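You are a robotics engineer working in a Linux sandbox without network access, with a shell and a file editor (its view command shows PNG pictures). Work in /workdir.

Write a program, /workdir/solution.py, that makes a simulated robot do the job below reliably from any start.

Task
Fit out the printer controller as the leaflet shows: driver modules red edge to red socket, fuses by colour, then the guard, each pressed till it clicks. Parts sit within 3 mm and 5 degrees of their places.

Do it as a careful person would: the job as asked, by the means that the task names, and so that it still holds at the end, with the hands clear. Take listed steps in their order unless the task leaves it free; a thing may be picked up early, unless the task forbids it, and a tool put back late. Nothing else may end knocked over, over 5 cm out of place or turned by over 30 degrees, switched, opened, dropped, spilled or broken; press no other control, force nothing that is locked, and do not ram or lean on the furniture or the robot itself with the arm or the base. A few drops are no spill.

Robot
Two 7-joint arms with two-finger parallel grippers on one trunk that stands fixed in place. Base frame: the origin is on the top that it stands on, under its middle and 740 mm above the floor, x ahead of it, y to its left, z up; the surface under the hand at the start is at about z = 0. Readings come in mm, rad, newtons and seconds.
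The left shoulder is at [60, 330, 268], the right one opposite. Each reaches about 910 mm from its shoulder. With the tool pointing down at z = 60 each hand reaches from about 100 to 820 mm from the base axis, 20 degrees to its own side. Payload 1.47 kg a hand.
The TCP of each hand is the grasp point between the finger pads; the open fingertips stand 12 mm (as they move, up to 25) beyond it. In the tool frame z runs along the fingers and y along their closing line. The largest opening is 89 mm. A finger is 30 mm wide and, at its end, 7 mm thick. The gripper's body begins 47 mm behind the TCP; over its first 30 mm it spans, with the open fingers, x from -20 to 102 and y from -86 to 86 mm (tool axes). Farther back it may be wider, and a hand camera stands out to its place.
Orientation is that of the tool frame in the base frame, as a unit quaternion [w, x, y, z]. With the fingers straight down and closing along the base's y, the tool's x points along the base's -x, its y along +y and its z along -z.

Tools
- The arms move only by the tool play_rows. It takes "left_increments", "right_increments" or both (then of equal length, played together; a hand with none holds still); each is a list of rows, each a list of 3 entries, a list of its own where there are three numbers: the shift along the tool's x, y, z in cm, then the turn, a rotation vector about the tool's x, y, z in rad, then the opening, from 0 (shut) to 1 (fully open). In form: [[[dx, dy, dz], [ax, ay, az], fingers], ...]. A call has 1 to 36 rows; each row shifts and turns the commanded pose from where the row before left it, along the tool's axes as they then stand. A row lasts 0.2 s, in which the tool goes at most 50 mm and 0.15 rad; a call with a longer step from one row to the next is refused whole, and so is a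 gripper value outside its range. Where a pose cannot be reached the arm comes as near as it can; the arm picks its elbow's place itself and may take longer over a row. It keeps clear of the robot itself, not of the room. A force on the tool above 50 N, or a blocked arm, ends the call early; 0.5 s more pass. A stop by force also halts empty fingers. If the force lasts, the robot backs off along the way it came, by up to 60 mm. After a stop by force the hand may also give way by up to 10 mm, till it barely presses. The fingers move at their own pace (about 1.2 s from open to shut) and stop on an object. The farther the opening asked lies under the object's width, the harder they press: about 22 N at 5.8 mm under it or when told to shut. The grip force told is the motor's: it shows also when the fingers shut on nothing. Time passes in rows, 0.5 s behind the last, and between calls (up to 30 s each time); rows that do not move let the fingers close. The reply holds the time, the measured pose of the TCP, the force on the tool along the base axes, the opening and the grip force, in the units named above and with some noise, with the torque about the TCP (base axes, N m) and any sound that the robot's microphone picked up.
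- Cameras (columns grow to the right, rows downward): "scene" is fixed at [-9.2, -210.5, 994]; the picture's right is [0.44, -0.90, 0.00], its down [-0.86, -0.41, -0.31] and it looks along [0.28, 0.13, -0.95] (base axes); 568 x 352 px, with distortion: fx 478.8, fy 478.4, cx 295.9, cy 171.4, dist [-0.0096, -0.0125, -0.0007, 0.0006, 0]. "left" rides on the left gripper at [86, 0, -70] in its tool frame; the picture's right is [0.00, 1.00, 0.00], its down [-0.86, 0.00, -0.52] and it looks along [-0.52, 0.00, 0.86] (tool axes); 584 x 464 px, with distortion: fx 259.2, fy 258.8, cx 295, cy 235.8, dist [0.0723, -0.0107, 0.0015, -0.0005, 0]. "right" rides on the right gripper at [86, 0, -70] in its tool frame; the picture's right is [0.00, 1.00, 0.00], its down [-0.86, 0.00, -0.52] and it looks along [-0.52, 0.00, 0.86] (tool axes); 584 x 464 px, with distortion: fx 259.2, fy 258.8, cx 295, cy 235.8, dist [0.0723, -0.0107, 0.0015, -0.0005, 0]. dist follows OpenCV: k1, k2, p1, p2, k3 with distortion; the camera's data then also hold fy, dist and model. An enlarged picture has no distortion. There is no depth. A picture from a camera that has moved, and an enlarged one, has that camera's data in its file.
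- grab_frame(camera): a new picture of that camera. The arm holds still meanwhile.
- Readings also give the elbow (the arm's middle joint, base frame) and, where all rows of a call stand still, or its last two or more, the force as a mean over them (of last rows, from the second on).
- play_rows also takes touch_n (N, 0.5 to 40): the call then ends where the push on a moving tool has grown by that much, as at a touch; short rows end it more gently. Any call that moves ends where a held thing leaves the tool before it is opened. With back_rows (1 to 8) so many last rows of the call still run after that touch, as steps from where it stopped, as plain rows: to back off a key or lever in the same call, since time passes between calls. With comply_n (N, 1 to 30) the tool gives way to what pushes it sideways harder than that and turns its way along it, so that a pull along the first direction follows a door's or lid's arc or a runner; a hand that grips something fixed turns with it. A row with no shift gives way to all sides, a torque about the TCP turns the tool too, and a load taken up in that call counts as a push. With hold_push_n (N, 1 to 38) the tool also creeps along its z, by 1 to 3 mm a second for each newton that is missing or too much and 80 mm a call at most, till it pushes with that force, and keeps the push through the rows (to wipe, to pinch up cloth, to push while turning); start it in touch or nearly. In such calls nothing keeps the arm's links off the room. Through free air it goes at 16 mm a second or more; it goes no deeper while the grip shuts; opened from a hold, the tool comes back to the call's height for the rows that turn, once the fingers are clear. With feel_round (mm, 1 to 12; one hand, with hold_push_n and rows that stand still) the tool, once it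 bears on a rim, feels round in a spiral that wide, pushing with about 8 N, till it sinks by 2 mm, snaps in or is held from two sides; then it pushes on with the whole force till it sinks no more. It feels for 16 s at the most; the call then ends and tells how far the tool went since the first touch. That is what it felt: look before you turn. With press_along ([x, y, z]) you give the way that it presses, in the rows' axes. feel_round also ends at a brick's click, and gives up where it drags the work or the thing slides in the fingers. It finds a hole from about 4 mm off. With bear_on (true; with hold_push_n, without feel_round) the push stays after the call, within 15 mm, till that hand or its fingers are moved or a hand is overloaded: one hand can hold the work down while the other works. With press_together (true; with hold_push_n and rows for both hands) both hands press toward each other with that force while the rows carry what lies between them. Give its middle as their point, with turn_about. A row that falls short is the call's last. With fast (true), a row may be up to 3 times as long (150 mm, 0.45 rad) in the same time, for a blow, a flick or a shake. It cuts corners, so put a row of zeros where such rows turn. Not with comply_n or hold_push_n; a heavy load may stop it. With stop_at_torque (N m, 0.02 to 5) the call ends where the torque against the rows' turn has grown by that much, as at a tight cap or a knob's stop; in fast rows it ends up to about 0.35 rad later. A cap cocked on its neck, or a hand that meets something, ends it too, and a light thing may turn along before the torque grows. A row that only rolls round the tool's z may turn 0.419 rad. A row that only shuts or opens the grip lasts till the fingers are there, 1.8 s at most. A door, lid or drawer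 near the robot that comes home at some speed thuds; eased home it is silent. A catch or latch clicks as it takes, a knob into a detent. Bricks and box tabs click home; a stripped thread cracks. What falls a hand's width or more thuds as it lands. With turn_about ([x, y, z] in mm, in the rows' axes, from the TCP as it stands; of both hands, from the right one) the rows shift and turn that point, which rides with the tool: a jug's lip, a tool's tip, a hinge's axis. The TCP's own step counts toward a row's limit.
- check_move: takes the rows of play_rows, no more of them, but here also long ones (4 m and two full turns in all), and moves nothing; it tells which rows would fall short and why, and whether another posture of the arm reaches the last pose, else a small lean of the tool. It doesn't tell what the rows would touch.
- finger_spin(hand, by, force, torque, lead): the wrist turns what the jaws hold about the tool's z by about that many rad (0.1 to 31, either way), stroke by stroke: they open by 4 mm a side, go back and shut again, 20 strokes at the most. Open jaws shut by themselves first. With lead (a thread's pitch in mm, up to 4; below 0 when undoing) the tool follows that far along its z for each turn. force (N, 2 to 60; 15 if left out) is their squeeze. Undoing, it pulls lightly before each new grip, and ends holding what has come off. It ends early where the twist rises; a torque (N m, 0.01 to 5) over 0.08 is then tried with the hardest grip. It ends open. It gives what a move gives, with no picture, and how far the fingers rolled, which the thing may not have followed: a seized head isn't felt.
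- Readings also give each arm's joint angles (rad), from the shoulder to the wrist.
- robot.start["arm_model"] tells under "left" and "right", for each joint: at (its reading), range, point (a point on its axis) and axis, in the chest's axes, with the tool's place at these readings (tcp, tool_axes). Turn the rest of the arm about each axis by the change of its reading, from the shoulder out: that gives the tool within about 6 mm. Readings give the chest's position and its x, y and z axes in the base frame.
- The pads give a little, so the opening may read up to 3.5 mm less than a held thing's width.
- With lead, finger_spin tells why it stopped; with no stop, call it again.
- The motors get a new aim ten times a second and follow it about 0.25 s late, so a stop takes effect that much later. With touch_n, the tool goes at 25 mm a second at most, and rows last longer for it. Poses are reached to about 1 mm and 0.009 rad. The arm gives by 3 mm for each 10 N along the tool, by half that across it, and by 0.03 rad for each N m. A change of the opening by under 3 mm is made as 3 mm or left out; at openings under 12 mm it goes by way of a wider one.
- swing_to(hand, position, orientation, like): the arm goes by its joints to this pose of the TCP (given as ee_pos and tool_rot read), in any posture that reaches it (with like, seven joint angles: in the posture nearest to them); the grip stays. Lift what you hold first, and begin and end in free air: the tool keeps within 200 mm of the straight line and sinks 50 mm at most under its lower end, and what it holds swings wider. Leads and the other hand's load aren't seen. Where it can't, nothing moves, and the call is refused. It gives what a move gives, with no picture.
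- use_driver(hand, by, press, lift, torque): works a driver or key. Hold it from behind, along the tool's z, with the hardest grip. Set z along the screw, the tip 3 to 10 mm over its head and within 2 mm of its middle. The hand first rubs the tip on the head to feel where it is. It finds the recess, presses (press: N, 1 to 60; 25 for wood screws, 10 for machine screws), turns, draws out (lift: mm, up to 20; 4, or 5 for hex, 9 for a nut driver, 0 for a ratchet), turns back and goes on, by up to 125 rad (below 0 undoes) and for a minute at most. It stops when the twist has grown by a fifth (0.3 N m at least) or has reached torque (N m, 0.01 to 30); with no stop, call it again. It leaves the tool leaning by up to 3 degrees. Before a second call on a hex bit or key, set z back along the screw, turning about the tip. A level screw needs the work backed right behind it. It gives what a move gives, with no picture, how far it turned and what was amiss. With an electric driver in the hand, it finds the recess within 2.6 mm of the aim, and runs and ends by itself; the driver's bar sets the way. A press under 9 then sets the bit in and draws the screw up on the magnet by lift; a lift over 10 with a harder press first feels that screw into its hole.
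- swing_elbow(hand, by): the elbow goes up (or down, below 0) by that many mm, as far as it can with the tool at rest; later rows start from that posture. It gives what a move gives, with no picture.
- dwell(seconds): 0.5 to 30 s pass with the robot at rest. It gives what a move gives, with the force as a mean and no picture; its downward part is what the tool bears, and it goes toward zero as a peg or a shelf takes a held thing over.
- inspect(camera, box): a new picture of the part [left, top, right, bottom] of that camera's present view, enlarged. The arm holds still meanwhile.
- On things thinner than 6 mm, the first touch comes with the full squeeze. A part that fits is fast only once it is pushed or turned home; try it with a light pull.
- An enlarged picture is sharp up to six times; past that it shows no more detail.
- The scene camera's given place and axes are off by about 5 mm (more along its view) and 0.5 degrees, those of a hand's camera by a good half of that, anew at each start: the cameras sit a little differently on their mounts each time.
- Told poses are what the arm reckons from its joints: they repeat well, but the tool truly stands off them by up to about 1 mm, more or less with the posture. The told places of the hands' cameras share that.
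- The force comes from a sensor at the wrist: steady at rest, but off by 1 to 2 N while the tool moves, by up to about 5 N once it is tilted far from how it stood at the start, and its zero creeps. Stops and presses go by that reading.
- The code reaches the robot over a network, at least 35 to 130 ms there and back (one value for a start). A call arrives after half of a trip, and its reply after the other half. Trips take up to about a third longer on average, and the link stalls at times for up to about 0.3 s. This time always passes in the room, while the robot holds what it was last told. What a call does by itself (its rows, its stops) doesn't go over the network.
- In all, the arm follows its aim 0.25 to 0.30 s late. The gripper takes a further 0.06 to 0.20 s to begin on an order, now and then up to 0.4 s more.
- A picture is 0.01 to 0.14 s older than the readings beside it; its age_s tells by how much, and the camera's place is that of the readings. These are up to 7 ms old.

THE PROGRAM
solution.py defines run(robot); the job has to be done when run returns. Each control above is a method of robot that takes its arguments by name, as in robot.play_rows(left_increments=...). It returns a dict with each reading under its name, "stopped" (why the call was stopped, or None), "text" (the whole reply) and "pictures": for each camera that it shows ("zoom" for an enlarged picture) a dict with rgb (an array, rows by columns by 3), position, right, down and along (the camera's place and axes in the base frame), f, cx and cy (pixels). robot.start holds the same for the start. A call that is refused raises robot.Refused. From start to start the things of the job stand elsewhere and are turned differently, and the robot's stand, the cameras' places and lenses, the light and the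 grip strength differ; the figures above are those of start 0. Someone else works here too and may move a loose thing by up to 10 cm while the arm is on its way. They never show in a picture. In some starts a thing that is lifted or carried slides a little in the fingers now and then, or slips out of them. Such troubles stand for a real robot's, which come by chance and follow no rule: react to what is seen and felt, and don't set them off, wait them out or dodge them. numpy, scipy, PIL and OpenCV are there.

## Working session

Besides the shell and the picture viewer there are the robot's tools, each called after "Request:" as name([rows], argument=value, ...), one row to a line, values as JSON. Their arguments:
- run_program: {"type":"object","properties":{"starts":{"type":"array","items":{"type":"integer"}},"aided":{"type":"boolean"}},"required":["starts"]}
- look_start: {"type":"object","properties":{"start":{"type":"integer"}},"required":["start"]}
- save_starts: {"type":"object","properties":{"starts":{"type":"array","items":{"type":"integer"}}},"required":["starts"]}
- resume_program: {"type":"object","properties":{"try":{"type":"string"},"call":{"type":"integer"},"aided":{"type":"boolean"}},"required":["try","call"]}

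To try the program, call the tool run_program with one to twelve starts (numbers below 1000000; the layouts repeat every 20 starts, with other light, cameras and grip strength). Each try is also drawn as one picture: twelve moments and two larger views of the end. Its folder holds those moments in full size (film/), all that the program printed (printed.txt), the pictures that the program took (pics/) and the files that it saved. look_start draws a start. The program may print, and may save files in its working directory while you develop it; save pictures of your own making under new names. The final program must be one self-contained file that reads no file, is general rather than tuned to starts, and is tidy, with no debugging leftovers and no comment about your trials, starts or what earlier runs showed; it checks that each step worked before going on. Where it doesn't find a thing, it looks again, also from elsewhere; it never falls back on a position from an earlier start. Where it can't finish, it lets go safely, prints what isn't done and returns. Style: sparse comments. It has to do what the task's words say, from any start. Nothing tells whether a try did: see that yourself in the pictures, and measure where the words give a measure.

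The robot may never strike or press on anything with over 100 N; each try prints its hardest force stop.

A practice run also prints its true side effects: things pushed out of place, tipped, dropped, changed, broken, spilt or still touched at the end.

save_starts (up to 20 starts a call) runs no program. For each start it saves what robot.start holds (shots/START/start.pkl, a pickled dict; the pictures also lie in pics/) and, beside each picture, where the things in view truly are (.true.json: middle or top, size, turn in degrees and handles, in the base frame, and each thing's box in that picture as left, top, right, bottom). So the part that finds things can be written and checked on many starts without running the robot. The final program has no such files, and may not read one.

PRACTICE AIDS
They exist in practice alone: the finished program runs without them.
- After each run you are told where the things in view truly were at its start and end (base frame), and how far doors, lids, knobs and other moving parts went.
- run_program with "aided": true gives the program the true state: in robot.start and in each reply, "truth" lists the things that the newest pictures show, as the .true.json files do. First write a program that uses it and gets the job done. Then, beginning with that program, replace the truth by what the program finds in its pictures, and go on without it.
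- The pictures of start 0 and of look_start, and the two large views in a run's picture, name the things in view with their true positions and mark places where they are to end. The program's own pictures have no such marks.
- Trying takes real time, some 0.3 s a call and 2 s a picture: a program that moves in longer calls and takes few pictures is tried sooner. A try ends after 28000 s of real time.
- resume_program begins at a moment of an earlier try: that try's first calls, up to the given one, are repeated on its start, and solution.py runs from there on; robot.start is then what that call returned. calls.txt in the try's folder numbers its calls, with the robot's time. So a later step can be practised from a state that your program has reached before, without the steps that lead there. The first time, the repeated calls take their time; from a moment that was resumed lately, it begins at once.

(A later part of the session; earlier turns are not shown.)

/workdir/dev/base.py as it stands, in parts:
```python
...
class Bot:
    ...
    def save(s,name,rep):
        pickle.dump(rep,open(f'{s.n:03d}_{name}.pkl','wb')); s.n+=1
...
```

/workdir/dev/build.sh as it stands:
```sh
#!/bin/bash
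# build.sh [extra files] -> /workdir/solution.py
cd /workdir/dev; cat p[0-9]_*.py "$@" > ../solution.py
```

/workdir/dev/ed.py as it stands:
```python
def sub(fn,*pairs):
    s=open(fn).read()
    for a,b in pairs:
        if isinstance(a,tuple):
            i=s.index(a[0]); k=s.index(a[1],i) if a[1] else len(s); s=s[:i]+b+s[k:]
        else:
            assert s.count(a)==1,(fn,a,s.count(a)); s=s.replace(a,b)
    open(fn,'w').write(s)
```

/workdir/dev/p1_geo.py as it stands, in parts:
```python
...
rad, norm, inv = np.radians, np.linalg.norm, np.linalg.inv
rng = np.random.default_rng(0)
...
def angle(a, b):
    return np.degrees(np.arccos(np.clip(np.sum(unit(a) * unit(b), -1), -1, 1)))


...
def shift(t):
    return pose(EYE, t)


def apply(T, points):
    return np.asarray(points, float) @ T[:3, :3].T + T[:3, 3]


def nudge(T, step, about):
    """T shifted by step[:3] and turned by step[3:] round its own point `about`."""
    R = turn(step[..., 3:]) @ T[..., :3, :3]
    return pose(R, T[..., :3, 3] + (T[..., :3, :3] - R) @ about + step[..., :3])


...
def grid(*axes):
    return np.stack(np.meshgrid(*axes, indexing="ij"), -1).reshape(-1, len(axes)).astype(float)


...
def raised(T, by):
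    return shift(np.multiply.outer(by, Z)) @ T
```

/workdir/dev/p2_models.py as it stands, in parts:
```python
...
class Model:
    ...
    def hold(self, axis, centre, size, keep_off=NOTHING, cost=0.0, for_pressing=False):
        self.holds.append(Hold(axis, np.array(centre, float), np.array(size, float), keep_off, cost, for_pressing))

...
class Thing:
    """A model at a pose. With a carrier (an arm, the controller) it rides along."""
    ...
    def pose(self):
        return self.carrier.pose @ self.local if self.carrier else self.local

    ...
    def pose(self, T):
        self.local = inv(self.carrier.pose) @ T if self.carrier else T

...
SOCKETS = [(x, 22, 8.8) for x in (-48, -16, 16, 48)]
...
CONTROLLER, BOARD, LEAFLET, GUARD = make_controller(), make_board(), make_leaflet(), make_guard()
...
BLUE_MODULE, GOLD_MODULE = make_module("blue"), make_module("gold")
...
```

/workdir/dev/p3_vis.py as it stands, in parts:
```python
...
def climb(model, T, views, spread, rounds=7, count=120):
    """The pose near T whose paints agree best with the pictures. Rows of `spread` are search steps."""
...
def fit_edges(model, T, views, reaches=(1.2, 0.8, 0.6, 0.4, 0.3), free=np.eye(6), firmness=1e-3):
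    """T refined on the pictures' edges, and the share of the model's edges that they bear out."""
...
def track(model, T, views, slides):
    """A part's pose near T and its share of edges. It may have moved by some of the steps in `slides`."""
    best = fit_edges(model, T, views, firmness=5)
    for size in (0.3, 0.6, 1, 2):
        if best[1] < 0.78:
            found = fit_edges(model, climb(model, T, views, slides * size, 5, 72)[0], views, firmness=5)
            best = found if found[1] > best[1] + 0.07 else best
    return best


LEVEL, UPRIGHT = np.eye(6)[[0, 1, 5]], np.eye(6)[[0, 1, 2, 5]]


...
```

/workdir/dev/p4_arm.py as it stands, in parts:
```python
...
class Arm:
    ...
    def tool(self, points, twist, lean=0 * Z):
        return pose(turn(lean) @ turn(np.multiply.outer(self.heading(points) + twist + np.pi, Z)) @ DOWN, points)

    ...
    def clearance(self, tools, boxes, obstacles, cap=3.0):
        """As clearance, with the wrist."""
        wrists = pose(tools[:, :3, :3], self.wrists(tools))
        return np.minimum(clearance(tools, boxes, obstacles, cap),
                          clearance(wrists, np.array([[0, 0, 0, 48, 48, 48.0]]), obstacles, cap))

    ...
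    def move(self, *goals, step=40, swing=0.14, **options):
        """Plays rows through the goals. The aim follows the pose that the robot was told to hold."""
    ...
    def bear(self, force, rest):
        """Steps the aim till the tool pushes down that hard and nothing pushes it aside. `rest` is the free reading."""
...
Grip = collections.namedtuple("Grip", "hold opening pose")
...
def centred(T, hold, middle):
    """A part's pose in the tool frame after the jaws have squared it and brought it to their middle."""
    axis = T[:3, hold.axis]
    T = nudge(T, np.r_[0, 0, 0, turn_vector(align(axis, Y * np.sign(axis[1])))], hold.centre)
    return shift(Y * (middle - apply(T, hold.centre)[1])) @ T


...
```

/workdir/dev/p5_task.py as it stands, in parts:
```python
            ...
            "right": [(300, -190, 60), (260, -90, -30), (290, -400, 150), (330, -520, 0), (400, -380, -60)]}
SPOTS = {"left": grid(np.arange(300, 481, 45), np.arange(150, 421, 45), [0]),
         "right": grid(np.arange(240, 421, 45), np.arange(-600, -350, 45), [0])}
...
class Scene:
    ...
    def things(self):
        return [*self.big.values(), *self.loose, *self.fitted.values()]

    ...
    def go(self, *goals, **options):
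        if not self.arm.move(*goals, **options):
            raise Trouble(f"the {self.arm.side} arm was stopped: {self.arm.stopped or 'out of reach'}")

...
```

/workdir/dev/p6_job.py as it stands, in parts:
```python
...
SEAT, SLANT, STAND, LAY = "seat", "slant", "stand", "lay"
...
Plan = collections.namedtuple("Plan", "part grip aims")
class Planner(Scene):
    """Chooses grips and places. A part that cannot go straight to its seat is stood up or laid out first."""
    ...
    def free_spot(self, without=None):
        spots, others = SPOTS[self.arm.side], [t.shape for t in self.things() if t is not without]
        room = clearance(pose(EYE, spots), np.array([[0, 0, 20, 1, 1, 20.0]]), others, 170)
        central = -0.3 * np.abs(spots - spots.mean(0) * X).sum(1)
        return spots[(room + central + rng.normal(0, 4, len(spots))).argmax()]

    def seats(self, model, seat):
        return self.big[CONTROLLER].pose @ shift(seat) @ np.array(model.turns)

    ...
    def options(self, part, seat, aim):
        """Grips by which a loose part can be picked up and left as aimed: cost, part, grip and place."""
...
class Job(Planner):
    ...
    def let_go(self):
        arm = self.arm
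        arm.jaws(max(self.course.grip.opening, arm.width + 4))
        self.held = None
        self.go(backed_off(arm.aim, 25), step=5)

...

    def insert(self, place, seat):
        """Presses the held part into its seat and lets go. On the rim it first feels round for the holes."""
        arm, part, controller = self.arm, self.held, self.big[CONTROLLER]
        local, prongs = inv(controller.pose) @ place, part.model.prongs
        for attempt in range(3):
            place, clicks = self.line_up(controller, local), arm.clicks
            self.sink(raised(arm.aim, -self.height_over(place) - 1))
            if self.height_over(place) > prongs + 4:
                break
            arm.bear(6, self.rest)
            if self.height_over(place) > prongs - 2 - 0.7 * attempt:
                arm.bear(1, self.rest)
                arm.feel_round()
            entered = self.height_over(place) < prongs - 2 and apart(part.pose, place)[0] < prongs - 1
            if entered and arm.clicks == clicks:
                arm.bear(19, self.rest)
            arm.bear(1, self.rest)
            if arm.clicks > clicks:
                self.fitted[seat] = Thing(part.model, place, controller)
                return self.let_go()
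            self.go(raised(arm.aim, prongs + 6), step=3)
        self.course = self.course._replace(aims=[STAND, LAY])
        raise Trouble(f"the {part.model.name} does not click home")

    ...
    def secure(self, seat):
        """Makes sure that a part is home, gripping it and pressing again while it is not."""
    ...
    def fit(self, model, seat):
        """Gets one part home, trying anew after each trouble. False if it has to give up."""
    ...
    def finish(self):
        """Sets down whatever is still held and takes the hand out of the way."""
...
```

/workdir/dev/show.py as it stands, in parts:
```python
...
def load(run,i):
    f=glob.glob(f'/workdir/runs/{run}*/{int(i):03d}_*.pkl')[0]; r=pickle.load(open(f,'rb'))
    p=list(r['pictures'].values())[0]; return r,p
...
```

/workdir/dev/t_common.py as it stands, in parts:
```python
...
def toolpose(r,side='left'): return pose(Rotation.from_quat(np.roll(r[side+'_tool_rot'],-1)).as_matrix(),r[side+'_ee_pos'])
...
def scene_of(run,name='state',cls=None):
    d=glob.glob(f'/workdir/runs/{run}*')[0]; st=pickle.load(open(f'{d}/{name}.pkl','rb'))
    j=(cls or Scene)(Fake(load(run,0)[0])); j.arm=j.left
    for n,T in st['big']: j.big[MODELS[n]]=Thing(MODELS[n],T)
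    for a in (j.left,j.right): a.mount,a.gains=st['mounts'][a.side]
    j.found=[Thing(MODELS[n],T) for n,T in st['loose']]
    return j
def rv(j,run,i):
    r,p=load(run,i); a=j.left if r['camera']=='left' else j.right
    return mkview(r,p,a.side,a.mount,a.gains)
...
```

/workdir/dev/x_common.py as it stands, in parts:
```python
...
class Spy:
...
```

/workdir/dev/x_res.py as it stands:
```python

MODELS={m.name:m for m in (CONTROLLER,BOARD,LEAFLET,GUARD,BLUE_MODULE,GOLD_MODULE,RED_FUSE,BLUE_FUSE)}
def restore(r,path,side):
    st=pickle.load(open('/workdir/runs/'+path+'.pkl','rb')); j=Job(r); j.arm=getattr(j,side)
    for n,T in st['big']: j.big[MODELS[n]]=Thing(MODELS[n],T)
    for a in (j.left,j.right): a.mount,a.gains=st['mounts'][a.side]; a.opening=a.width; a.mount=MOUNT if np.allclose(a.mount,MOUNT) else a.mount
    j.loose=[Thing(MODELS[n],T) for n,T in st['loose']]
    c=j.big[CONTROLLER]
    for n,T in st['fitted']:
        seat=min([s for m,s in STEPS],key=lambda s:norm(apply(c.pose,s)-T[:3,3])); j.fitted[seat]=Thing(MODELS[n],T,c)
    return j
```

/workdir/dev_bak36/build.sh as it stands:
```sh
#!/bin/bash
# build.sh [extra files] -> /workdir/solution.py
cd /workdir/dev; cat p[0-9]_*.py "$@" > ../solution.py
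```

```bash
cd /workdir; ls runs/036_start98 | grep -v zoom | head -40; ls runs/036_start98/film; python3 - <<'EOF'
import json,glob
for s in range(20):
    f=glob.glob(f'/workdir/shots/{s}/pics/*scene.true.json')
    if not f: continue
    d=json.load(open(f[0])); d=d if isinstance(d,list) else d.get('things',d)
    print(s,[(t['name'][:12],t.get('centre') or t.get('top'),t.get('size') if 'table' in t['name'] or 'bench' in t['name'] else '') for t in d if not any(k in t['name'] for k in('driver','fuse'))])
EOF
```

```text
calls.txt
film
film.png
log.txt
pics
plan100.pkl
plan114.pkl
plan119.pkl
plan124.pkl
plan159.pkl
plan21.pkl
plan39.pkl
plan54.pkl
plan70.pkl
plan75.pkl
plan82.pkl
plan87.pkl
printed.txt
solution.py
state.pkl
trouble101.pkl
trouble161.pkl
trouble203.pkl
trouble23.pkl
trouble247.pkl
trouble290.pkl
trouble342.pkl
trouble385.pkl
trouble40.pkl
trouble429.pkl
trouble476.pkl
trouble517.pkl
trouble560.pkl
trouble57.pkl
trouble604.pkl
trouble647.pkl
trouble688.pkl
trouble730.pkl
trouble773.pkl
trouble89.pkl
00_0s.png
01_64s.png
02_126s.png
03_225s.png
04_369s.png
05_578s.png
06_946s.png
07_1170s.png
08_1443s.png
09_1783s.png
10_2197s.png
11_2704s.png
0 [('printer cont', [304.0, -179.0, 40.0], ''), ('board guard', [275.0, -443.0, 20.0], ''), ('controller l', [499.0, -207.0, 133.0], ''), ('module board', [290.0, 15.0, 10.0], ''), ('guard board', [310.0, -415.0, 5.0], '')]
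1 [('printer cont', [227.0, -151.0, 40.0], ''), ('board guard', [221.0, -416.0, 20.0], ''), ('controller l', [473.0, -85.0, 133.0], ''), ('module board', [240.0, 65.0, 10.0], ''), ('guard board', [240.0, -395.0, 5.0], '')]
2 [('printer cont', [277.0, -72.0, 40.0], ''), ('board guard', [248.0, -365.0, 20.0], ''), ('controller l', [518.0, -217.0, 133.0], ''), ('guard board', [288.0, -304.0, 5.0], ''), ('module board', [290.0, 115.0, 10.0], '')]
3 [('printer cont', [306.0, -183.0, 40.0], ''), ('board guard', [288.0, -453.0, 20.0], ''), ('controller l', [516.0, -227.0, 133.0], ''), ('module board', [293.0, 23.0, 10.0], ''), ('guard board', [309.0, -424.0, 5.0], '')]
4 [('printer cont', [258.0, -156.0, 40.0], ''), ('board guard', [250.0, -460.0, 20.0], ''), ('controller l', [487.0, -264.0, 133.0], ''), ('module board', [282.0, 38.0, 10.0], ''), ('guard board', [289.0, -407.0, 5.0], '')]
5 [('printer cont', [219.0, -141.0, 40.0], ''), ('board guard', [263.0, -475.0, 20.0], ''), ('controller l', [448.0, -147.0, 133.0], ''), ('module board', [242.0, 80.0, 10.0], ''), ('guard board', [245.0, -381.0, 5.0], '')]
6 [('printer cont', [219.0, -211.0, 40.0], ''), ('board guard', [257.0, -510.0, 20.0], ''), ('controller l', [440.0, -208.0, 133.0], ''), ('module board', [240.0, 15.0, 10.0], ''), ('guard board', [244.0, -429.0, 5.0], '')]
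7 [('printer cont', [226.0, -179.0, 40.0], ''), ('board guard', [221.0, -489.0, 20.0], ''), ('controller l', [462.0, -247.0, 133.0], ''), ('module board', [237.0, 39.0, 10.0], ''), ('guard board', [243.0, -434.0, 5.0], '')]
8 [('printer cont', [292.0, -255.0, 40.0], ''), ('board guard', [245.0, -576.0, 20.0], ''), ('controller l', [519.0, -153.0, 133.0], ''), ('guard board', [309.0, -514.0, 5.0], ''), ('module board', [290.0, -35.0, 10.0], '')]
9 [('printer cont', [305.0, -81.0, 40.0], ''), ('board guard', [260.0, -329.0, 20.0], ''), ('controller l', [514.0, -84.0, 133.0], ''), ('module board', [293.0, 117.0, 10.0], '')]
10 [('printer cont', [203.0, -172.0, 40.0], ''), ('board guard', [197.0, -478.0, 20.0], ''), ('controller l', [471.0, -169.0, 133.0], ''), ('module board', [240.0, 15.0, 10.0], ''), ('guard board', [222.0, -387.0, 5.0], '')]
11 [('printer cont', [242.0, -250.0, 40.0], ''), ('board guard', [215.0, -466.0, 20.0], ''), ('controller l', [469.0, -318.0, 133.0], ''), ('module board', [240.0, -35.0, 10.0], ''), ('guard board', [218.0, -494.0, 5.0], '')]
12 [('printer cont', [265.0, -109.0, 40.0], ''), ('board guard', [290.0, -363.0, 20.0], ''), ('controller l', [511.0, 35.0, 133.0], ''), ('module board', [290.0, 115.0, 10.0], ''), ('guard board', [257.0, -336.0, 5.0], '')]
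13 [('printer cont', [296.0, -168.0, 40.0], ''), ('board guard', [225.0, -423.0, 20.0], ''), ('controller l', [520.0, -190.0, 133.0], ''), ('module board', [290.0, 15.0, 10.0], ''), ('guard board', [261.0, -479.0, 5.0], '')]
14 [('printer cont', [266.0, -101.0, 40.0], ''), ('board guard', [329.0, -368.0, 20.0], ''), ('controller l', [512.0, -111.0, 133.0], ''), ('module board', [290.0, 115.0, 10.0], ''), ('guard board', [287.0, -329.0, 5.0], '')]
15 [('printer cont', [216.0, -192.0, 40.0], ''), ('board guard', [246.0, -459.0, 20.0], ''), ('controller l', [458.0, -178.0, 133.0], ''), ('guard board', [267.0, -416.0, 5.0], ''), ('module board', [240.0, 15.0, 10.0], '')]
16 [('printer cont', [268.0, -71.0, 40.0], ''), ('board guard', [281.0, -271.0, 20.0], ''), ('controller l', [493.0, -130.0, 133.0], ''), ('module board', [285.0, 105.0, 10.0], ''), ('guard board', [273.0, -290.0, 5.0], '')]
17 [('printer cont', [242.0, -90.0, 40.0], ''), ('board guard', [239.0, -375.0, 20.0], ''), ('controller l', [471.0, -114.0, 133.0], ''), ('module board', [249.0, 110.0, 10.0], ''), ('guard board', [216.0, -330.0, 5.0], '')]
18 [('printer cont', [299.0, -87.0, 40.0], ''), ('board guard', [262.0, -400.0, 20.0], ''), ('controller l', [489.0, -144.0, 133.0], ''), ('module board', [290.0, 115.0, 10.0], ''), ('guard board', [286.0, -364.0, 5.0], '')]
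19 [('printer cont', [279.0, -65.0, 40.0], ''), ('board guard', [279.0, -308.0, 20.0], ''), ('controller l', [523.0, -79.0, 133.0], ''), ('module board', [289.0, 107.0, 10.0], ''), ('guard board', [274.0, -370.0, 5.0], '')]
```

```bash
cd /workdir; python3 - <<'EOF'
import json,glob,cv2,numpy as np
from PIL import Image
ims=[]
for s in range(20):
    f=glob.glob(f'/workdir/shots/{s}/pics/*scene.png')[0]
    c=json.load(open(f[:-4]+'.json'))
    if s==0: print(c)
    im=np.array(Image.open(f).convert('RGB'))
    P=np.array(c['position']);R=np.array([c['right'],c['down'],c['along']])
    xs=np.arange(900,-100,-4);ys=np.arange(800,-900,-4)
    G=np.stack(np.meshgrid(xs,ys,indexing='ij'),-1); G=np.concatenate([G,0*G[...,:1]],-1)
    q=(G-P)@R.T; uv=q[...,:2]/q[...,2:]*c['f']+[c['cx'],c['cy']]
    o=cv2.remap(im,uv.astype(np.float32),None,1)
    for x in (0,200,400,600,800): o[(900-x)//4,::4]=(255,0,0)
    for y in (-600,-300,0,300,600): o[::4,(800-y)//4]=(255,0,0)
    ims.append(o)
Image.fromarray(np.vstack([np.hstack(ims[k:k+4]) for k in range(0,20,4)])).save('v/a.png')
EOF
```

```text
{'position': [-9.2, -210.5, 994.0], 'right': [0.436, -0.9, 0.0], 'down': [-0.8564, -0.4149, -0.3072], 'along': [0.2764, 0.1339, -0.9517], 'f': 478.8, 'cx': 295.9, 'cy': 171.4, 'fy': 478.4, 'dist': [-0.0096, -0.0125, -0.0007, 0.0006, 0], 'model': 'radial', 'age_s': 0.023}
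```

View /workdir/v/a.png

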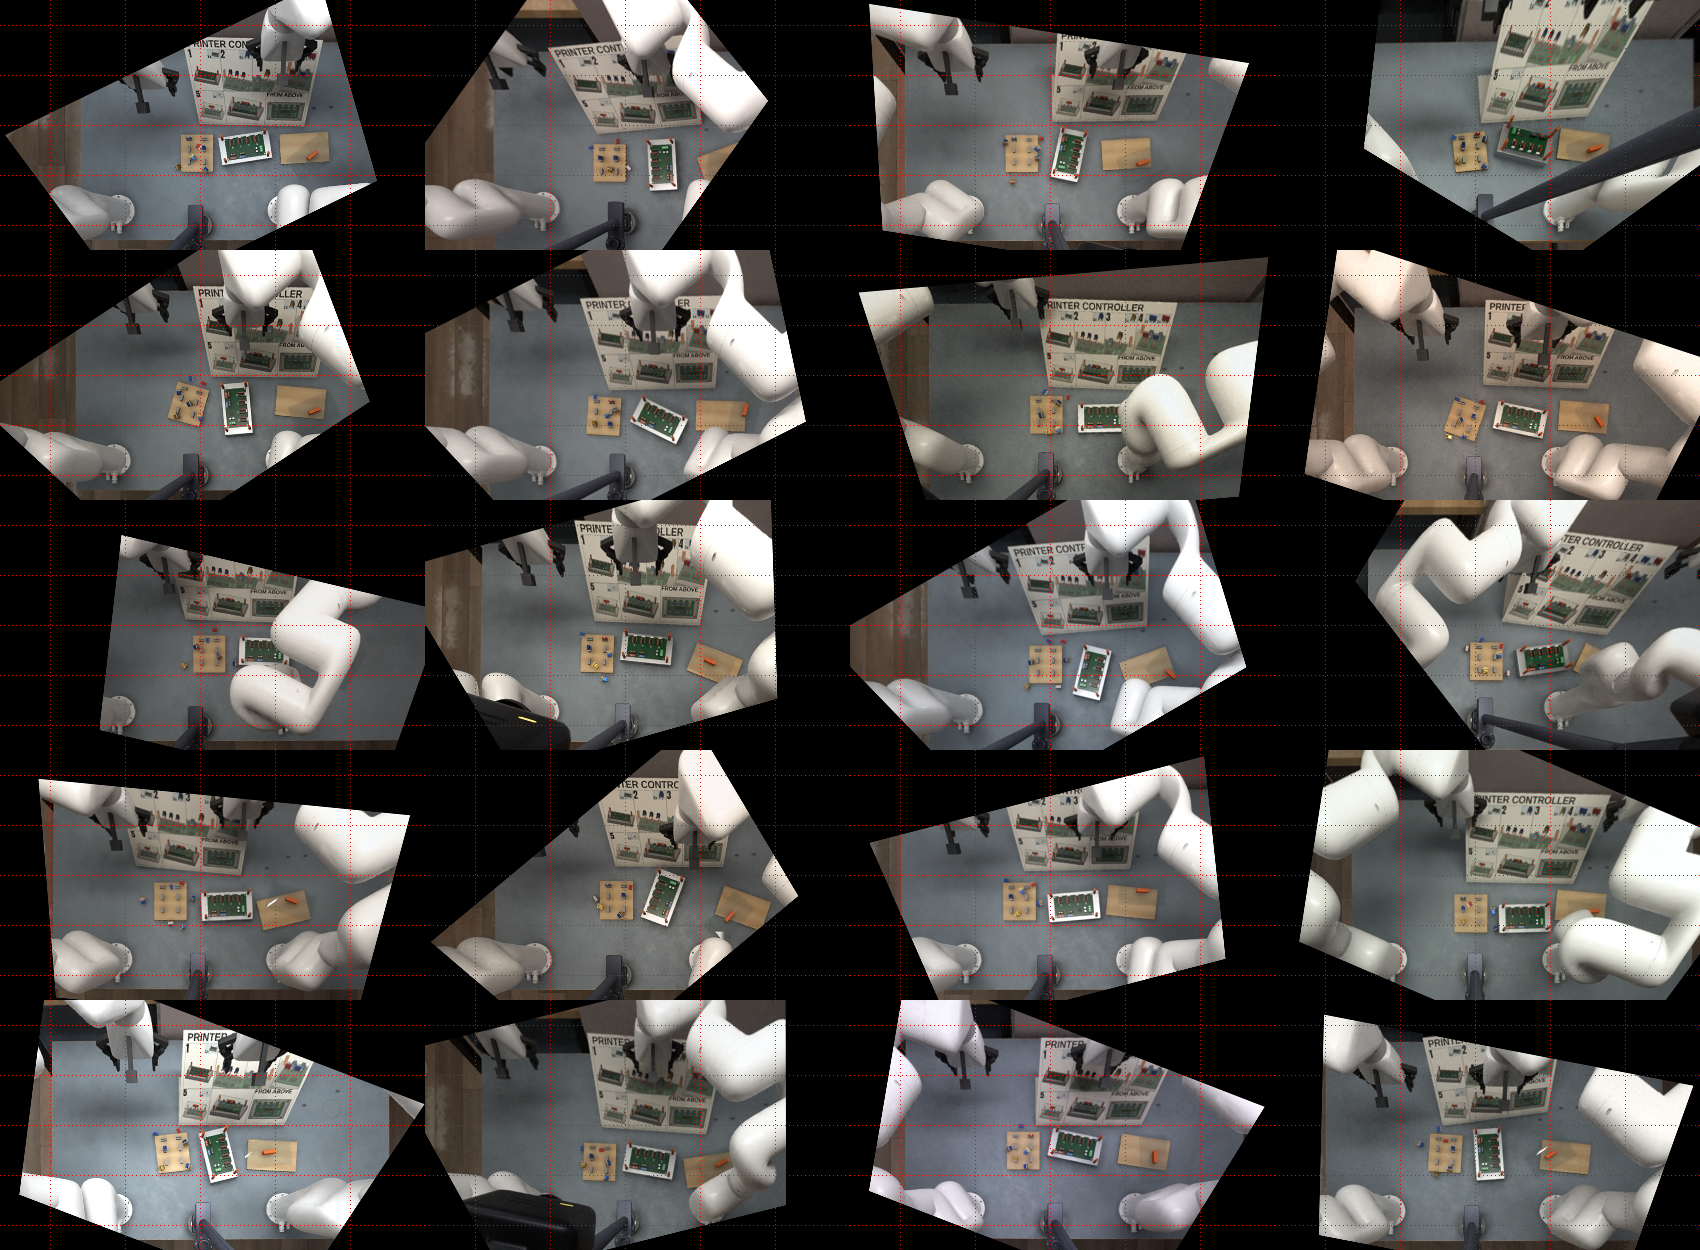

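```bash
cd /workdir; grep -n "TROUBLE" runs/036_start88/log.txt | cut -c1-160; awk '/> insert/{c++} c==1' runs/036_start88/log.txt | sed -e 's/ el=.*\]//' | cut -c1-170 | sed -n 1,150p | tail -75
```

```text
70:!!! TROUBLE in deliver: the left arm was stopped: stopped in row 15 (left hand): the held thing left the tool; the commanded pose is now the measured one z#2
331:!!! TROUBLE in insert: the blue module does not click home z#49
480:!!! TROUBLE in line_up: the controller is no longer where it was z#90
502:!!! TROUBLE in line_up: the controller is no longer where it was z#94
524:!!! TROUBLE in line_up: the controller is no longer where it was z#98
540:!!! TROUBLE in deliver: the left arm was stopped: stopped in row 25 (left hand): the held thing left the tool; the commanded pose is now the measured one z#
732:!!! TROUBLE in line_up: the controller is no longer where it was z#140
755:!!! TROUBLE in line_up: the controller is no longer where it was z#144
778:!!! TROUBLE in line_up: the controller is no longer where it was z#148
801:!!! TROUBLE in line_up: the controller is no longer where it was z#152
824:!!! TROUBLE in line_up: the controller is no longer where it was z#156
847:!!! TROUBLE in line_up: the controller is no longer where it was z#160
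870:!!! TROUBLE in line_up: the controller is no longer where it was z#164
893:!!! TROUBLE in line_up: the controller is no longer where it was z#168
916:!!! TROUBLE in line_up: the controller is no longer where it was z#172
< check_held 0s G [-0.5  0.  23.7] turned 0.5
   refit controller 0.87 d=[-0.04  0.11 -0.  ] 0.0deg zoom#47
< line_up 25s miss [ 0.11  0.25 -8.44] 0.4deg
   height 8.44
[223] l 12 {'touch_n': 3.5} t=416.0 p=[314.9, -207.2, 82.1] w=14.8/26 F=[-0.7, 0.3, 1.9]  
[224] l 3  t=417.2 p=[314.9, -207.2, 82.1] w=14.8/26 F=[-0.4, -0.2, 2.0]  
[225] l 3  t=418.4 p=[314.8, -207.1, 82.8] w=14.8/26 F=[-0.4, 0.1, 0.1]  
   height 0.34
[226] l 4  t=419.8 p=[314.8, -207.0, 82.2] w=14.8/26 F=[-0.8, 0.8, 2.7]  
[227] l 4  t=421.2 p=[314.8, -207.0, 82.1] w=14.8/26 F=[-1.1, 1.9, 4.6]  
[228] l 3  t=422.4 p=[314.8, -206.9, 82.2] w=14.8/26 F=[-0.8, 0.6, 5.4]  
   height -0.26
   height -0.26
[229] l 4  t=423.8 p=[314.8, -206.9, 82.2] w=14.8/27 F=[-1.3, 1.4, 7.1]  
[230] l 4  t=425.1 p=[314.9, -207.0, 82.1] w=14.8/27 F=[-2.0, 3.4, 10.7]  
[231] l 4  t=426.5 p=[314.9, -207.2, 82.0] w=14.8/26 F=[-2.4, 3.9, 12.0]  
[232] l 4  t=427.9 p=[315.0, -207.9, 81.2] w=14.8/26 F=[-1.2, 1.7, 13.3]  
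[233] l 4  t=429.3 p=[315.0, -208.2, 80.7] w=14.8/26 F=[-1.4, 0.9, 13.4]  
[234] l 4  t=430.7 p=[315.0, -208.3, 80.5] w=14.8/27 F=[-2.2, 3.5, 17.3]  
[235] l 3  t=431.9 p=[315.0, -208.3, 80.5] w=14.8/26 F=[-2.2, 3.5, 17.1]  
[236] l 3  t=433.1 p=[315.0, -208.3, 80.5] w=14.8/26 F=[-2.3, 2.3, 18.3]  
[237] l 6  t=434.9 p=[315.0, -208.3, 80.5] w=14.8/26 F=[-1.2, -0.8, 13.0]  
[238] l 6  t=436.6 p=[314.9, -208.1, 80.5] w=14.8/26 F=[0.0, -3.4, 7.5]  
[239] l 5  t=438.2 p=[314.9, -208.1, 80.5] w=14.8/26 F=[0.4, -3.5, 4.8]  
[240] l 4  t=439.6 p=[314.9, -208.1, 80.5] w=14.8/26 F=[0.7, -4.5, 3.0]  
[241] l 3  t=440.8 p=[314.9, -208.1, 80.5] w=14.8/27 F=[0.7, -3.4, 2.2]  
[242] l 3  t=442.0 p=[314.9, -208.1, 80.5] w=14.8/26 F=[0.8, -3.5, 2.1]  
[243] l 3  t=443.2 p=[315.1, -208.4, 80.6] w=14.8/26 F=[-0.8, -0.7, 3.0]  
[244] l 3  t=444.4 p=[315.1, -208.4, 80.6] w=14.8/26 F=[-0.4, -2.5, 1.5]  
[245] l 3  t=445.6 p=[315.1, -208.4, 80.6] w=14.8/26 F=[-0.6, -2.5, 1.4]  
[246] l 3  t=446.8 p=[315.1, -208.4, 80.6] w=14.8/26 F=[-0.3, -2.4, 1.5]  
[247] l 3  t=447.9 p=[315.1, -208.3, 80.6] w=14.8/26 F=[-0.5, -2.5, 1.5]  
[248] l 3  t=449.1 p=[315.1, -208.5, 80.6] w=14.8/26 F=[-1.0, 0.0, 2.8]  
[249] l 3  t=450.3 p=[315.1, -208.5, 80.6] w=14.8/26 F=[-0.6, -0.5, 0.6]  
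[250] l 7  t=452.3 p=[314.6, -208.3, 93.0] w=14.8/27 F=[-0.5, 0.3, -0.1]  
> line_up z#48
> check_held z#49
   track blue module 0.74 d=[-0.03  0.15  0.78] 4.2deg zoom#48
< check_held 0s G [-0.6  0.1 22.9] turned 4.8
   refit controller 0.93 d=[-0.12 -0.03 -0.01] 0.1deg zoom#48
[252] l 4 {'touch_n': 4} t=454.0 p=[314.5, -203.6, 89.9] w=14.8/27 F=[-0.5, 0.2, 0.0]  
[253] l 6  t=455.8 p=[314.3, -205.1, 89.7] w=14.8/26 F=[-0.4, 0.2, 0.0]  
[254] l 6  t=457.6 p=[314.4, -205.1, 90.2] w=14.8/27 F=[-0.5, 0.1, 0.0]  
[255] l 6  t=459.4 p=[314.5, -204.9, 89.6] w=14.8/26 F=[-0.5, 0.1, 0.1]  
> check_held z#50
   track blue module 0.74 d=[-0.01  0.02  0.03] 0.4deg zoom#49
< check_held 0s G [-0.6  0.1 22.9] turned 4.7
   refit controller 0.93 d=[-0.09 -0.   -0.04] 0.1deg zoom#49
< line_up 15s miss [ 0.13 -0.42 -7.99] 0.7deg
   height 7.99
[257] l 11 {'touch_n': 3.5} t=461.0 p=[314.9, -204.5, 87.5] w=14.8/26 F=[-0.4, 0.6, 0.3] stopped in row 4 (left hand): the force on the tool changed by as much as was ask
   height 5.89
[258] l 4  t=462.4 p=[315.0, -204.4, 86.9] w=14.8/26 F=[-0.2, 0.9, 1.9]  
[259] l 4  t=463.8 p=[315.0, -204.4, 86.0] w=14.8/26 F=[-0.5, 1.5, 3.5]  
[260] l 3  t=465.0 p=[315.1, -204.4, 85.7] w=14.8/26 F=[-0.7, 1.7, 4.1]  
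[261] l 3  t=466.2 p=[315.1, -204.4, 85.8] w=14.8/26 F=[-1.0, 2.6, 5.9]  
   height 4.19
[262] l 4  t=467.6 p=[315.1, -204.2, 85.9] w=14.8/26 F=[-0.5, 0.1, 2.9]  
[263] l 3  t=468.8 p=[315.1, -204.3, 86.2] w=14.8/26 F=[-0.5, -2.3, 1.0]  
[264] l 3  t=470.0 p=[315.1, -204.4, 86.1] w=14.8/26 F=[-0.7, -0.4, 2.7]  
[265] l 3  t=471.2 p=[315.1, -204.4, 86.2] w=14.8/26 F=[-0.4, -0.5, 0.9]  
[266] l 10 {'hold_push_n': 20, 'feel_round': 2.5, 'press_along': [-0.07191389189345751, 0.00818174826941842, 0.997377286260316]} t=479.5 p=[314.4, -201.8, 81.7] w=14.8/26
   height 0.16
[267] l 4  t=480.9 p=[314.4, -201.9, 81.7] w=14.8/26 F=[-0.7, 0.9, 2.5]  
[268] l 4  t=482.3 p=[314.4, -201.9, 81.7] w=14.8/26 F=[-1.6, 2.9, 6.2]  
[269] l 4  t=483.7 p=[314.4, -201.9, 81.7] w=14.8/27 F=[-2.4, 4.9, 9.7]  
[270] l 4  t=485.1 p=[314.4, -201.9, 81.6] w=14.8/26 F=[-2.2, 3.8, 10.6]  
[271] l 4  t=486.5 p=[314.4, -201.9, 81.6] w=14.8/26 F=[-3.2, 5.9, 14.1]  
[272] l 4  t=487.9 p=[314.3, -201.8, 81.6] w=14.8/26 F=[-2.5, 5.2, 16.3]  
[273] l 4  t=489.3 p=[314.3, -201.8, 81.5] w=14.8/26 F=[-2.7, 5.9, 17.9]  
[274] l 3  t=490.4 p=[314.3, -201.7, 81.5] w=14.8/26 F=[-2.4, 3.7, 16.9]  
[275] l 3  t=491.6 p=[314.2, -201.7, 81.5] w=14.8/26 F=[-1.7, 3.8, 18.2]  
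[276] l 6  t=493.4 p=[314.6, -201.8, 80.6] w=14.8/26 F=[0.6, -3.0, 9.8]  
[277] l 6  t=495.2 p=[314.6, -201.9, 80.6] w=14.8/26 F=[1.3, -3.7, 5.3]  
[278] l 4  t=496.6 p=[314.6, -201.9, 80.6] w=14.8/26 F=[1.6, -4.9, 3.5]  
```

```bash
cd /workdir; sed -n 290,333p runs/036_start88/log.txt | sed -e 's/ el=[0-9]* q=\[[^]]*\]//' | cut -c1-200; grep -n "^ *1[89][0-9]\b\|^ *2[0-9][0-9]\b" runs/036_start88/calls.txt | sed -n 1,3p; grep -n "feel_round" runs/036_start88/log.txt | cut -c1-30,150-600 | head -3
```

```text
   track blue module 0.74 d=[-0.01  0.02  0.03] 0.4deg zoom#49
< check_held 0s G [-0.6  0.1 22.9] turned 4.7
   refit controller 0.93 d=[-0.09 -0.   -0.04] 0.1deg zoom#49
< line_up 15s miss [ 0.13 -0.42 -7.99] 0.7deg
   height 7.99
[257] l 11 {'touch_n': 3.5} t=461.0 p=[314.9, -204.5, 87.5] w=14.8/26 F=[-0.4, 0.6, 0.3] stopped in row 4 (left hand): the force on the tool changed by as much as was asked; the commanded pose now lie
   height 5.89
[258] l 4  t=462.4 p=[315.0, -204.4, 86.9] w=14.8/26 F=[-0.2, 0.9, 1.9]  
[259] l 4  t=463.8 p=[315.0, -204.4, 86.0] w=14.8/26 F=[-0.5, 1.5, 3.5]  
[260] l 3  t=465.0 p=[315.1, -204.4, 85.7] w=14.8/26 F=[-0.7, 1.7, 4.1]  
[261] l 3  t=466.2 p=[315.1, -204.4, 85.8] w=14.8/26 F=[-1.0, 2.6, 5.9]  
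   height 4.19
[262] l 4  t=467.6 p=[315.1, -204.2, 85.9] w=14.8/26 F=[-0.5, 0.1, 2.9]  
[263] l 3  t=468.8 p=[315.1, -204.3, 86.2] w=14.8/26 F=[-0.5, -2.3, 1.0]  
[264] l 3  t=470.0 p=[315.1, -204.4, 86.1] w=14.8/26 F=[-0.7, -0.4, 2.7]  
[265] l 3  t=471.2 p=[315.1, -204.4, 86.2] w=14.8/26 F=[-0.4, -0.5, 0.9]  
[266] l 10 {'hold_push_n': 20, 'feel_round': 2.5, 'press_along': [-0.07191389189345751, 0.00818174826941842, 0.997377286260316]} t=479.5 p=[314.4, -201.8, 81.7] w=14.8/26 F=[-0.5, -0.2, 0.5] stopped i
   height 0.16
[267] l 4  t=480.9 p=[314.4, -201.9, 81.7] w=14.8/26 F=[-0.7, 0.9, 2.5]  
[268] l 4  t=482.3 p=[314.4, -201.9, 81.7] w=14.8/26 F=[-1.6, 2.9, 6.2]  
[269] l 4  t=483.7 p=[314.4, -201.9, 81.7] w=14.8/27 F=[-2.4, 4.9, 9.7]  
[270] l 4  t=485.1 p=[314.4, -201.9, 81.6] w=14.8/26 F=[-2.2, 3.8, 10.6]  
[271] l 4  t=486.5 p=[314.4, -201.9, 81.6] w=14.8/26 F=[-3.2, 5.9, 14.1]  
[272] l 4  t=487.9 p=[314.3, -201.8, 81.6] w=14.8/26 F=[-2.5, 5.2, 16.3]  
[273] l 4  t=489.3 p=[314.3, -201.8, 81.5] w=14.8/26 F=[-2.7, 5.9, 17.9]  
[274] l 3  t=490.4 p=[314.3, -201.7, 81.5] w=14.8/26 F=[-2.4, 3.7, 16.9]  
[275] l 3  t=491.6 p=[314.2, -201.7, 81.5] w=14.8/26 F=[-1.7, 3.8, 18.2]  
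[276] l 6  t=493.4 p=[314.6, -201.8, 80.6] w=14.8/26 F=[0.6, -3.0, 9.8]  
[277] l 6  t=495.2 p=[314.6, -201.9, 80.6] w=14.8/26 F=[1.3, -3.7, 5.3]  
[278] l 4  t=496.6 p=[314.6, -201.9, 80.6] w=14.8/26 F=[1.6, -4.9, 3.5]  
[279] l 4  t=498.0 p=[314.6, -201.9, 80.6] w=14.8/26 F=[0.6, -2.8, 3.2]  
[280] l 3  t=499.2 p=[314.6, -202.0, 80.6] w=14.8/27 F=[0.8, -3.8, 1.5]  
[281] l 3  t=500.4 p=[314.6, -202.0, 80.6] w=14.8/26 F=[0.8, -3.7, 1.4]  
[282] l 3  t=501.6 p=[314.6, -202.0, 80.6] w=14.8/25 F=[0.7, -1.8, 2.7]  
[283] l 3  t=502.7 p=[314.6, -202.0, 80.6] w=14.8/26 F=[1.1, -2.7, 0.9]  
[284] l 3  t=503.9 p=[314.6, -202.0, 80.6] w=14.8/27 F=[1.2, -2.7, 1.0]  
[285] l 3  t=505.1 p=[314.7, -202.1, 80.6] w=14.8/26 F=[-0.3, -2.5, 2.0]  
[286] l 3  t=506.3 p=[314.7, -202.1, 80.6] w=14.8/26 F=[-0.4, -0.5, 2.9]  
[287] l 3  t=507.5 p=[314.7, -202.2, 80.6] w=14.8/26 F=[-0.3, -0.5, 3.0]  
[288] l 3  t=508.7 p=[314.7, -202.2, 80.6] w=14.8/26 F=[0.0, -0.7, 0.6]  
[289] l 7  t=510.7 p=[314.0, -202.1, 89.8] w=14.8/26 F=[-1.7, -1.4, -10.0]  
!!! TROUBLE in insert: the blue module does not click home z#49
> recover z#50
[290] l 7  t=512.6 p=[314.4, -201.1, 115.1] w=15.2/26 F=[-0.4, 0.3, -10.0]  
180:180 347.4 s play_rows
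181:181 348.6 s play_rows
182:182 349.8 s play_rows
201:[188] l 10 {'hold_push_n':5.9, -205.5, 83.2] w=14.8/26 F=[-0.1, 0.3, 0.6] el=474 q=[0.6, 0.7, 0.6, 1.7, -0.5, 0.9, -0.2] stopped in row 10 (left hand): it sank and bears again, or is held from two sides; the commanded pose is now the measured one {'the left tool went since the first touch': [-0.6, 2.7, -4.9]}
306:[266] l 10 {'hold_push_n':, -201.8, 81.7] w=14.8/26 F=[-0.5, -0.2, 0.5] el=486 q=[0.6, 0.6, 0.6, 1.8, -0.4, 0.8, -0.2] stopped in row 10 (left hand): it sank and bears again, or is held from two sides; the commanded pose is now the measured one {'the left tool went since the first touch': [-0.7, 2.7, -4.1]}
```

```bash
cd /workdir/dev; cp -r /workdir/dev /workdir/dev_bak36b 2>/dev/null; python3 t_88.py 2>&1 | tail -26; grep -n "track blue module" ../runs/036_start88/log.txt | sed -n 6,20p
```

```text
['plan128.pkl', 'plan133.pkl', 'plan138.pkl', 'plan20.pkl', 'plan36.pkl', 'plan41.pkl', 'plan88.pkl']
43 [316.0, -208.0, 80.0] 0 [292.0, -255.0, 40.0]
     0.91 0 0 [-0.1 -0.2  0.1] [-0.5  0.  23.7] 0.1
     0.86 -4 0 [-0.2 -3.6  0.1] [-0.5  0.  23.7] 3.6
     0.81 4 0 [-0.   3.9  0.1] [-0.6  0.  23.7] 3.9
44 [316.0, -208.0, 63.0] 1 [292.0, -255.0, 40.0]
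     0.86 0 0 [0.  0.2 0.1] [-0.5  0.  23.7] 0.6
     0.83 4 0 [0.1 4.  0.1] [-0.5  0.  23.7] 4.1
     0.8 8 0 [0.1 7.9 0.1] [-0.6  0.  23.7] 8.0
45 [315.0, -206.0, 67.0] 7 [291.0, -253.0, 40.0]
     0.78 8 0 [-0.1  7.8 -0.1] [-0.5  0.  23.7] 7.9
     0.78 12 0 [-0.2 12.  -0.1] [-0.5  0.  23.7] 12.1
     0.73 16 0 [-0.1 15.9 -0. ] [-0.5  0.  23.7] 16.0
47 [315.0, -208.0, 63.0] 7 [291.0, -253.0, 40.0]
     0.78 8 0 [-0.3  7.9 -0. ] [-0.5  0.1 23.7] 8.0
     0.77 12 0 [-0.1 11.9 -0. ] [-0.5  0.  23.7] 12.0
     0.74 4 0 [-0.2  4.1 -0. ] [-0.5  0.  23.6] 4.2
48 [314.0, -208.0, 66.0] 1 [291.0, -253.0, 40.0]
     0.9 0 -1.5 [-0.3 -0.2  0.2] [-0.4  0.  22.3] 0.4
     0.88 4 -1.5 [-0.3  3.9  0.1] [-0.4  0.  22.3] 4.0
     0.76 -4 -1.5 [-0.3 -3.9  0.1] [-0.4  0.  22.3] 3.8
49 [315.0, -207.0, 63.0] 3 [291.0, -253.0, 40.0]
     0.81 4 -1.5 [-0.2  4.1  0.1] [-0.5  0.  22.2] 4.2
     0.8 8 -1.5 [-0.2  8.   0.1] [-0.4  0.  22.2] 8.1
     0.78 12 -1.5 [-0.  11.8  0.1] [-0.4  0.  22.2] 11.9
156:   track blue module 0.84 d=[ 0.01  0.06 -0.07] 1.0deg zoom#41
163:   track blue module 0.81 d=[ 0.11  0.01 -0.03] 0.2deg zoom#42
173:   track blue module 0.88 d=[-0.09  0.02 -1.58] 0.5deg zoom#43
179:   track blue module 0.86 d=[-0.01 -0.01 -0.01] 0.2deg zoom#44
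230:   track blue module 0.64 d=[0.01 0.12 0.11] 0.1deg zoom#45
237:   track blue module 0.62 d=[-0.02  0.04  0.04] 0.5deg zoom#46
244:   track blue module 0.62 d=[-0.01  0.09  0.08] 0.2deg zoom#47
282:   track blue module 0.74 d=[-0.03  0.15  0.78] 4.2deg zoom#48
290:   track blue module 0.74 d=[-0.01  0.02  0.03] 0.4deg zoom#49
340:   track blue module 0.65 d=[ 0.28  0.12 -1.4 ] 11.2deg zoom#52
350:   track blue module 0.79 d=[0.17 0.08 0.16] 7.0deg zoom#53
458:   track blue module 0.82 d=[ 0.1  -0.08  0.01] 0.7deg zoom#88
467:   track blue module 0.77 d=[-0.    0.04  0.02] 0.3deg zoom#89
477:   track blue module 0.83 d=[ 0.24  0.24 -0.46] 1.2deg zoom#90
489:   track blue module 0.78 d=[ 0.04 -0.06  0.01] 1.0deg zoom#93
```

```bash
cd /workdir/dev; cat > /tmp/e1.py <<'EOF'
from ed import sub
sub('p3_vis.py',('''    best = fit_edges(model, T, views, firmness=5)
    for size in (0.3, 0.6, 1, 2):
        if best[1] < 0.78:
            found = fit_edges(model, climb(model, T, views, slides * size, 5, 72)[0], views, firmness=5)
            best = found if found[1] > best[1] + 0.07 else best
    return best
''','''    best = fit_edges(model, T, views, firmness=5)
    # An upright part that leans towards the camera keeps its colours in place, so leans are also tried in steps.
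    leans = nudge(T, grid((-0.75, 0, 0.75), np.linspace(-1.8, 1.8, 5)) @ slides[[0, -1]], model.centre)
    for size in (0.3, 0.6, None, 1, 2):
        if best[1] < 0.78:
            starts = [climb(model, T, views, slides * size, 5, 72)[0]] if size else leans
            found = max((fit_edges(model, start, views, firmness=5) for start in starts), key=lambda fit: fit[1])
            best = found if found[1] > best[1] + 0.07 else best
    return best
'''))
sub('p6_job.py',('''            arm.bear(1, self.rest)
            if arm.clicks > clicks:
                self.fitted[seat] = Thing(part.model, place, controller)
                return self.let_go()
            self.go(raised(arm.aim, prongs + 6), step=3)
''','''            arm.bear(1, self.rest)
            if arm.clicks > clicks or entered and self.holds_fast():
                self.fitted[seat] = Thing(part.model, place, controller)
                return self.let_go()
            self.go(raised(arm.aim, prongs + 6), step=3)
'''),('''    def insert(self, place, seat):
''','''    def holds_fast(self):
        """Tries with a light pull whether the held part has latched: a click can go unheard."""
        arm = self.arm
        if arm.move(raised(arm.aim, 5), step=0.7, touch_n=3.5):
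            return False
        arm.bear(1, self.rest)
        return True

    def insert(self, place, seat):
'''),('''others, 170)''','''others, 130)'''))
sub('p5_task.py',('np.arange(150, 421, 45)','np.arange(150, 331, 30)'))
EOF
PYTHONPATH=. python3 /tmp/e1.py
cat > t_88b.py <<'EOF'
from t_common import *
run='036_start88'
j=scene_of(run,'plan41',Job)
m=BLUE_MODULE; hold=m.holds[2]; c=j.big[CONTROLLER]
prev=None
for i in (43,44,45,46,47,48,49):
    r,p=load(run,i); v=rv(j,run,i); tool=toolpose(r)
    tr=[t for t in r['truth'] if 'blue driver' in t['name']]; t=min(tr,key=lambda t:norm(np.array(t['centre'])-tool[:3,3]))
    seat=c.pose@shift(SOCKETS[0]); R=inv(tool)[:3,:3]@seat[:3,:3]
    base=centred(pose(R,np.array([-0.5,0,23.7])-R@hold.centre),hold,0)
    x,y,z=tool[:3,:3].T
    slides = np.array([[*(2 * z), 0, 0, 0], [*(0.8 * x), 0, 0, 0], [*(0.4 * y), 0, 0, 0], [0, 0, 0, *(0.08 * y)]])
    for name,L in (('base',base),('prev',prev)):
        if L is None: continue
        t0=time.time(); T,s=track(m,tool@L,[v],slides); L=inv(tool)@T
        print(i,name,'true tilt',t['tilt'],f'{s:.2f}',round(angle(T[:3,2],Z),1),apply(L,hold.centre).round(1),f'{time.time()-t0:.1f}s')
    prev=L
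EOF
python3 t_88b.py; cat t_plan.py
```

```text
43 base true tilt 0 0.91 0.1 [-0.5  0.  23.7] 0.0s
44 base true tilt 1 0.86 0.6 [-0.5  0.  23.7] 0.0s
45 base true tilt 7 0.79 8.1 [-0.5  0.  23.7] 0.4s
46 base true tilt 7 0.79 8.2 [-0.5  0.  23.7] 0.2s
47 base true tilt 7 0.77 8.3 [-0.5  0.1 23.7] 0.3s
48 base true tilt 1 0.90 0.4 [-0.4  0.  22.3] 0.3s
49 base true tilt 3 0.81 4.3 [-0.5  0.  22.2] 0.3s
from t_common import *
for run in sys.argv[1:]:
    j=scene_of(run,cls=Job); j.loose=j.found
    for part in j.loose:
        seat=dict(STEPS)[part.model]; line=f'{run} {part.model.name:12s} tilt {angle(part.pose[:3,2],Z):3.0f} low {lowest(part.pose,part.model.boxes):.1f}'
        for aim in (SEAT,STAND,LAY):
            t0=time.time(); o=sorted(j.options(part,seat,aim),key=lambda o:o[0])
            if o:
                c,_,g,p=o[0]; l,t=j.arm.posture(part.pose@inv(g.pose))
                line+=f' | {aim} {c:.2f} ax{g.hold.axis} w{g.hold.size[g.hold.axis]:.0f}+{g.opening-g.hold.size[g.hold.axis]:.0f} lean {np.degrees(norm(l)):.0f} at {apply(g.pose,g.hold.centre)[[0,2]].round()} {time.time()-t0:.1f}s'
                if aim==SEAT: break
        print(line)
```

```bash
cd /workdir/dev; grep -n "^28[6-9] \|^290 " ../runs/036_start88/calls.txt; cat > x13.py <<'EOF'

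def run(robot):
    r=Spy(robot); j=restore(r,'036_start88/trouble50','left'); arm=j.left
    arm.opening=5; j.rest=np.array([-0.5,0.2,0]); c=j.big[CONTROLLER]
    print('fast',j.holds_fast(),arm.force,arm.pose[:3,3])
    j.fitted[SOCKETS[0]]=Thing(BLUE_MODULE,j.seats(BLUE_MODULE,SOCKETS[0])[0],c)
    j.course=Plan(None,Grip(BLUE_MODULE.holds[2],24,None),[SEAT]); j.let_go()
    j.secure(SOCKETS[0]); print('secured',j.fitted[SOCKETS[0]].local[:3,3]); j.finish()
EOF
ls ../runs/036_start88/trouble*| head -3; ./build.sh x_common.py x6.py x_res.py x13.py; cat > t_spots.py <<'EOF'
from t_common import *
import random
random.seed(1)
new=SPOTS['left']; old=grid(np.arange(300, 481, 45), np.arange(150, 421, 45), [0])
def old_spot(self, without=None):
    spots, others = old, [t.shape for t in self.things() if t is not without]
    room = clearance(pose(EYE, spots), np.array([[0, 0, 20, 1, 1, 20.0]]), others, 170)
    return spots[(room -0.3 * np.abs(spots - spots.mean(0) * X).sum(1) + rng.normal(0, 4, len(spots))).argmax()]
new_spot=Planner.free_spot
for d in sorted(glob.glob('/workdir/runs/03[46]_*')+glob.glob('/workdir/runs/029_*')):
    run=os.path.basename(d); first=sorted(glob.glob(d+'/plan*.pkl'),key=lambda f:int(f.split('plan')[-1][:-4]))[0]
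    j=scene_of(run,os.path.basename(first)[:-4],Job); j.loose=j.found
    parts=[p for p in j.loose if 'module' in p.model.name and p.pose[2,2]<0.9][:2]; line=run
    for part in parts:
        for f in (old_spot,new_spot):
            Planner.free_spot=f; aim=STAND if part.pose[2,2]>-0.8 else LAY
            o=sorted(j.options(part,SOCKETS[0],aim),key=lambda o:o[0])
            line+=f' {o[0][0]:.2f}@{o[0][3][:2,3].round().astype(int).tolist()}' if o else ' none'
        line+=' |'
    print(line,flush=True)
EOF
time python3 t_spots.py
```

```text
286:286 506.3 s play_rows
287:287 507.5 s play_rows
288:288 508.7 s play_rows
289:289 510.7 s play_rows
290:290 512.6 s play_rows
../runs/036_start88/trouble102.pkl
../runs/036_start88/trouble141.pkl
../runs/036_start88/trouble145.pkl
029_start40 1.70@[390, 240] 1.70@[390, 210] | 1.91@[390, 285] 1.91@[390, 210] |
029_start41 1.59@[390, 330] 1.59@[390, 300] | 0.89@[390, 330] 0.89@[390, 270] |
029_start44 1.63@[390, 240] 1.63@[390, 210] | none none |
029_start45 none none | none none |
029_start47 2.56@[390, 240] 2.56@[390, 210] | none none |
029_start48 none none | none none |
029_start50 none none | 1.99@[390, 285] 1.99@[390, 210] |
029_start51 none none | none none |
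029_start56 none none | 1.59@[390, 375] 1.59@[480, 180] |
029_start57 none none | 1.58@[390, 375] 1.58@[480, 240] |
029_start58 none none | none none |
029_start59 1.10@[390, 375] 1.10@[390, 330] | none none |
034_start62 1.71@[390, 375] 1.71@[480, 180] | none none |
034_start63 1.85@[390, 285] 1.85@[390, 240] | none none |
034_start66 1.82@[390, 285] 1.82@[390, 210] | none none |
034_start67 none none | none none |
034_start69 2.10@[390, 375] 2.10@[390, 300] | 1.62@[390, 375] 1.62@[390, 330] |
034_start70 none none | 1.87@[390, 240] 1.87@[390, 210] |
034_start72 2.00@[390, 420] 2.00@[300, 300] | none none |
034_start73 1.99@[435, 240] 1.99@[390, 210] | none none |
034_start74 1.72@[390, 375] 1.72@[390, 300] | none none |
034_start75 none none | none none |
034_start76 none none | 1.59@[390, 375] 1.59@[390, 330] |
034_start79 1.08@[390, 375] 1.08@[390, 330] | none none |
036_start70 none none | 1.99@[390, 240] 1.99@[390, 210] |
036_start80 1.82@[390, 240] 1.82@[390, 210] | 1.91@[390, 240] 1.91@[390, 210] |
036_start81 1.58@[390, 330] 1.58@[390, 300] | 0.87@[390, 330] 0.89@[390, 300] |
036_start84 1.47@[390, 285] 1.47@[390, 210] | none none |
036_start85 none none | none none |
036_start87 2.16@[390, 240] 2.16@[390, 210] | none none |
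036_start88 none none | none none |
036_start90 none none | 1.99@[390, 285] 1.99@[390, 210] |
036_start91 none none | none none |
036_start96 none none | 1.59@[390, 375] 1.59@[480, 210] |
036_start97 none none | 1.49@[390, 375] 1.49@[480, 240] |
036_start98 none none | none none |
real	2m21.492s
user	4m7.471s
sys	0m2.908s
```

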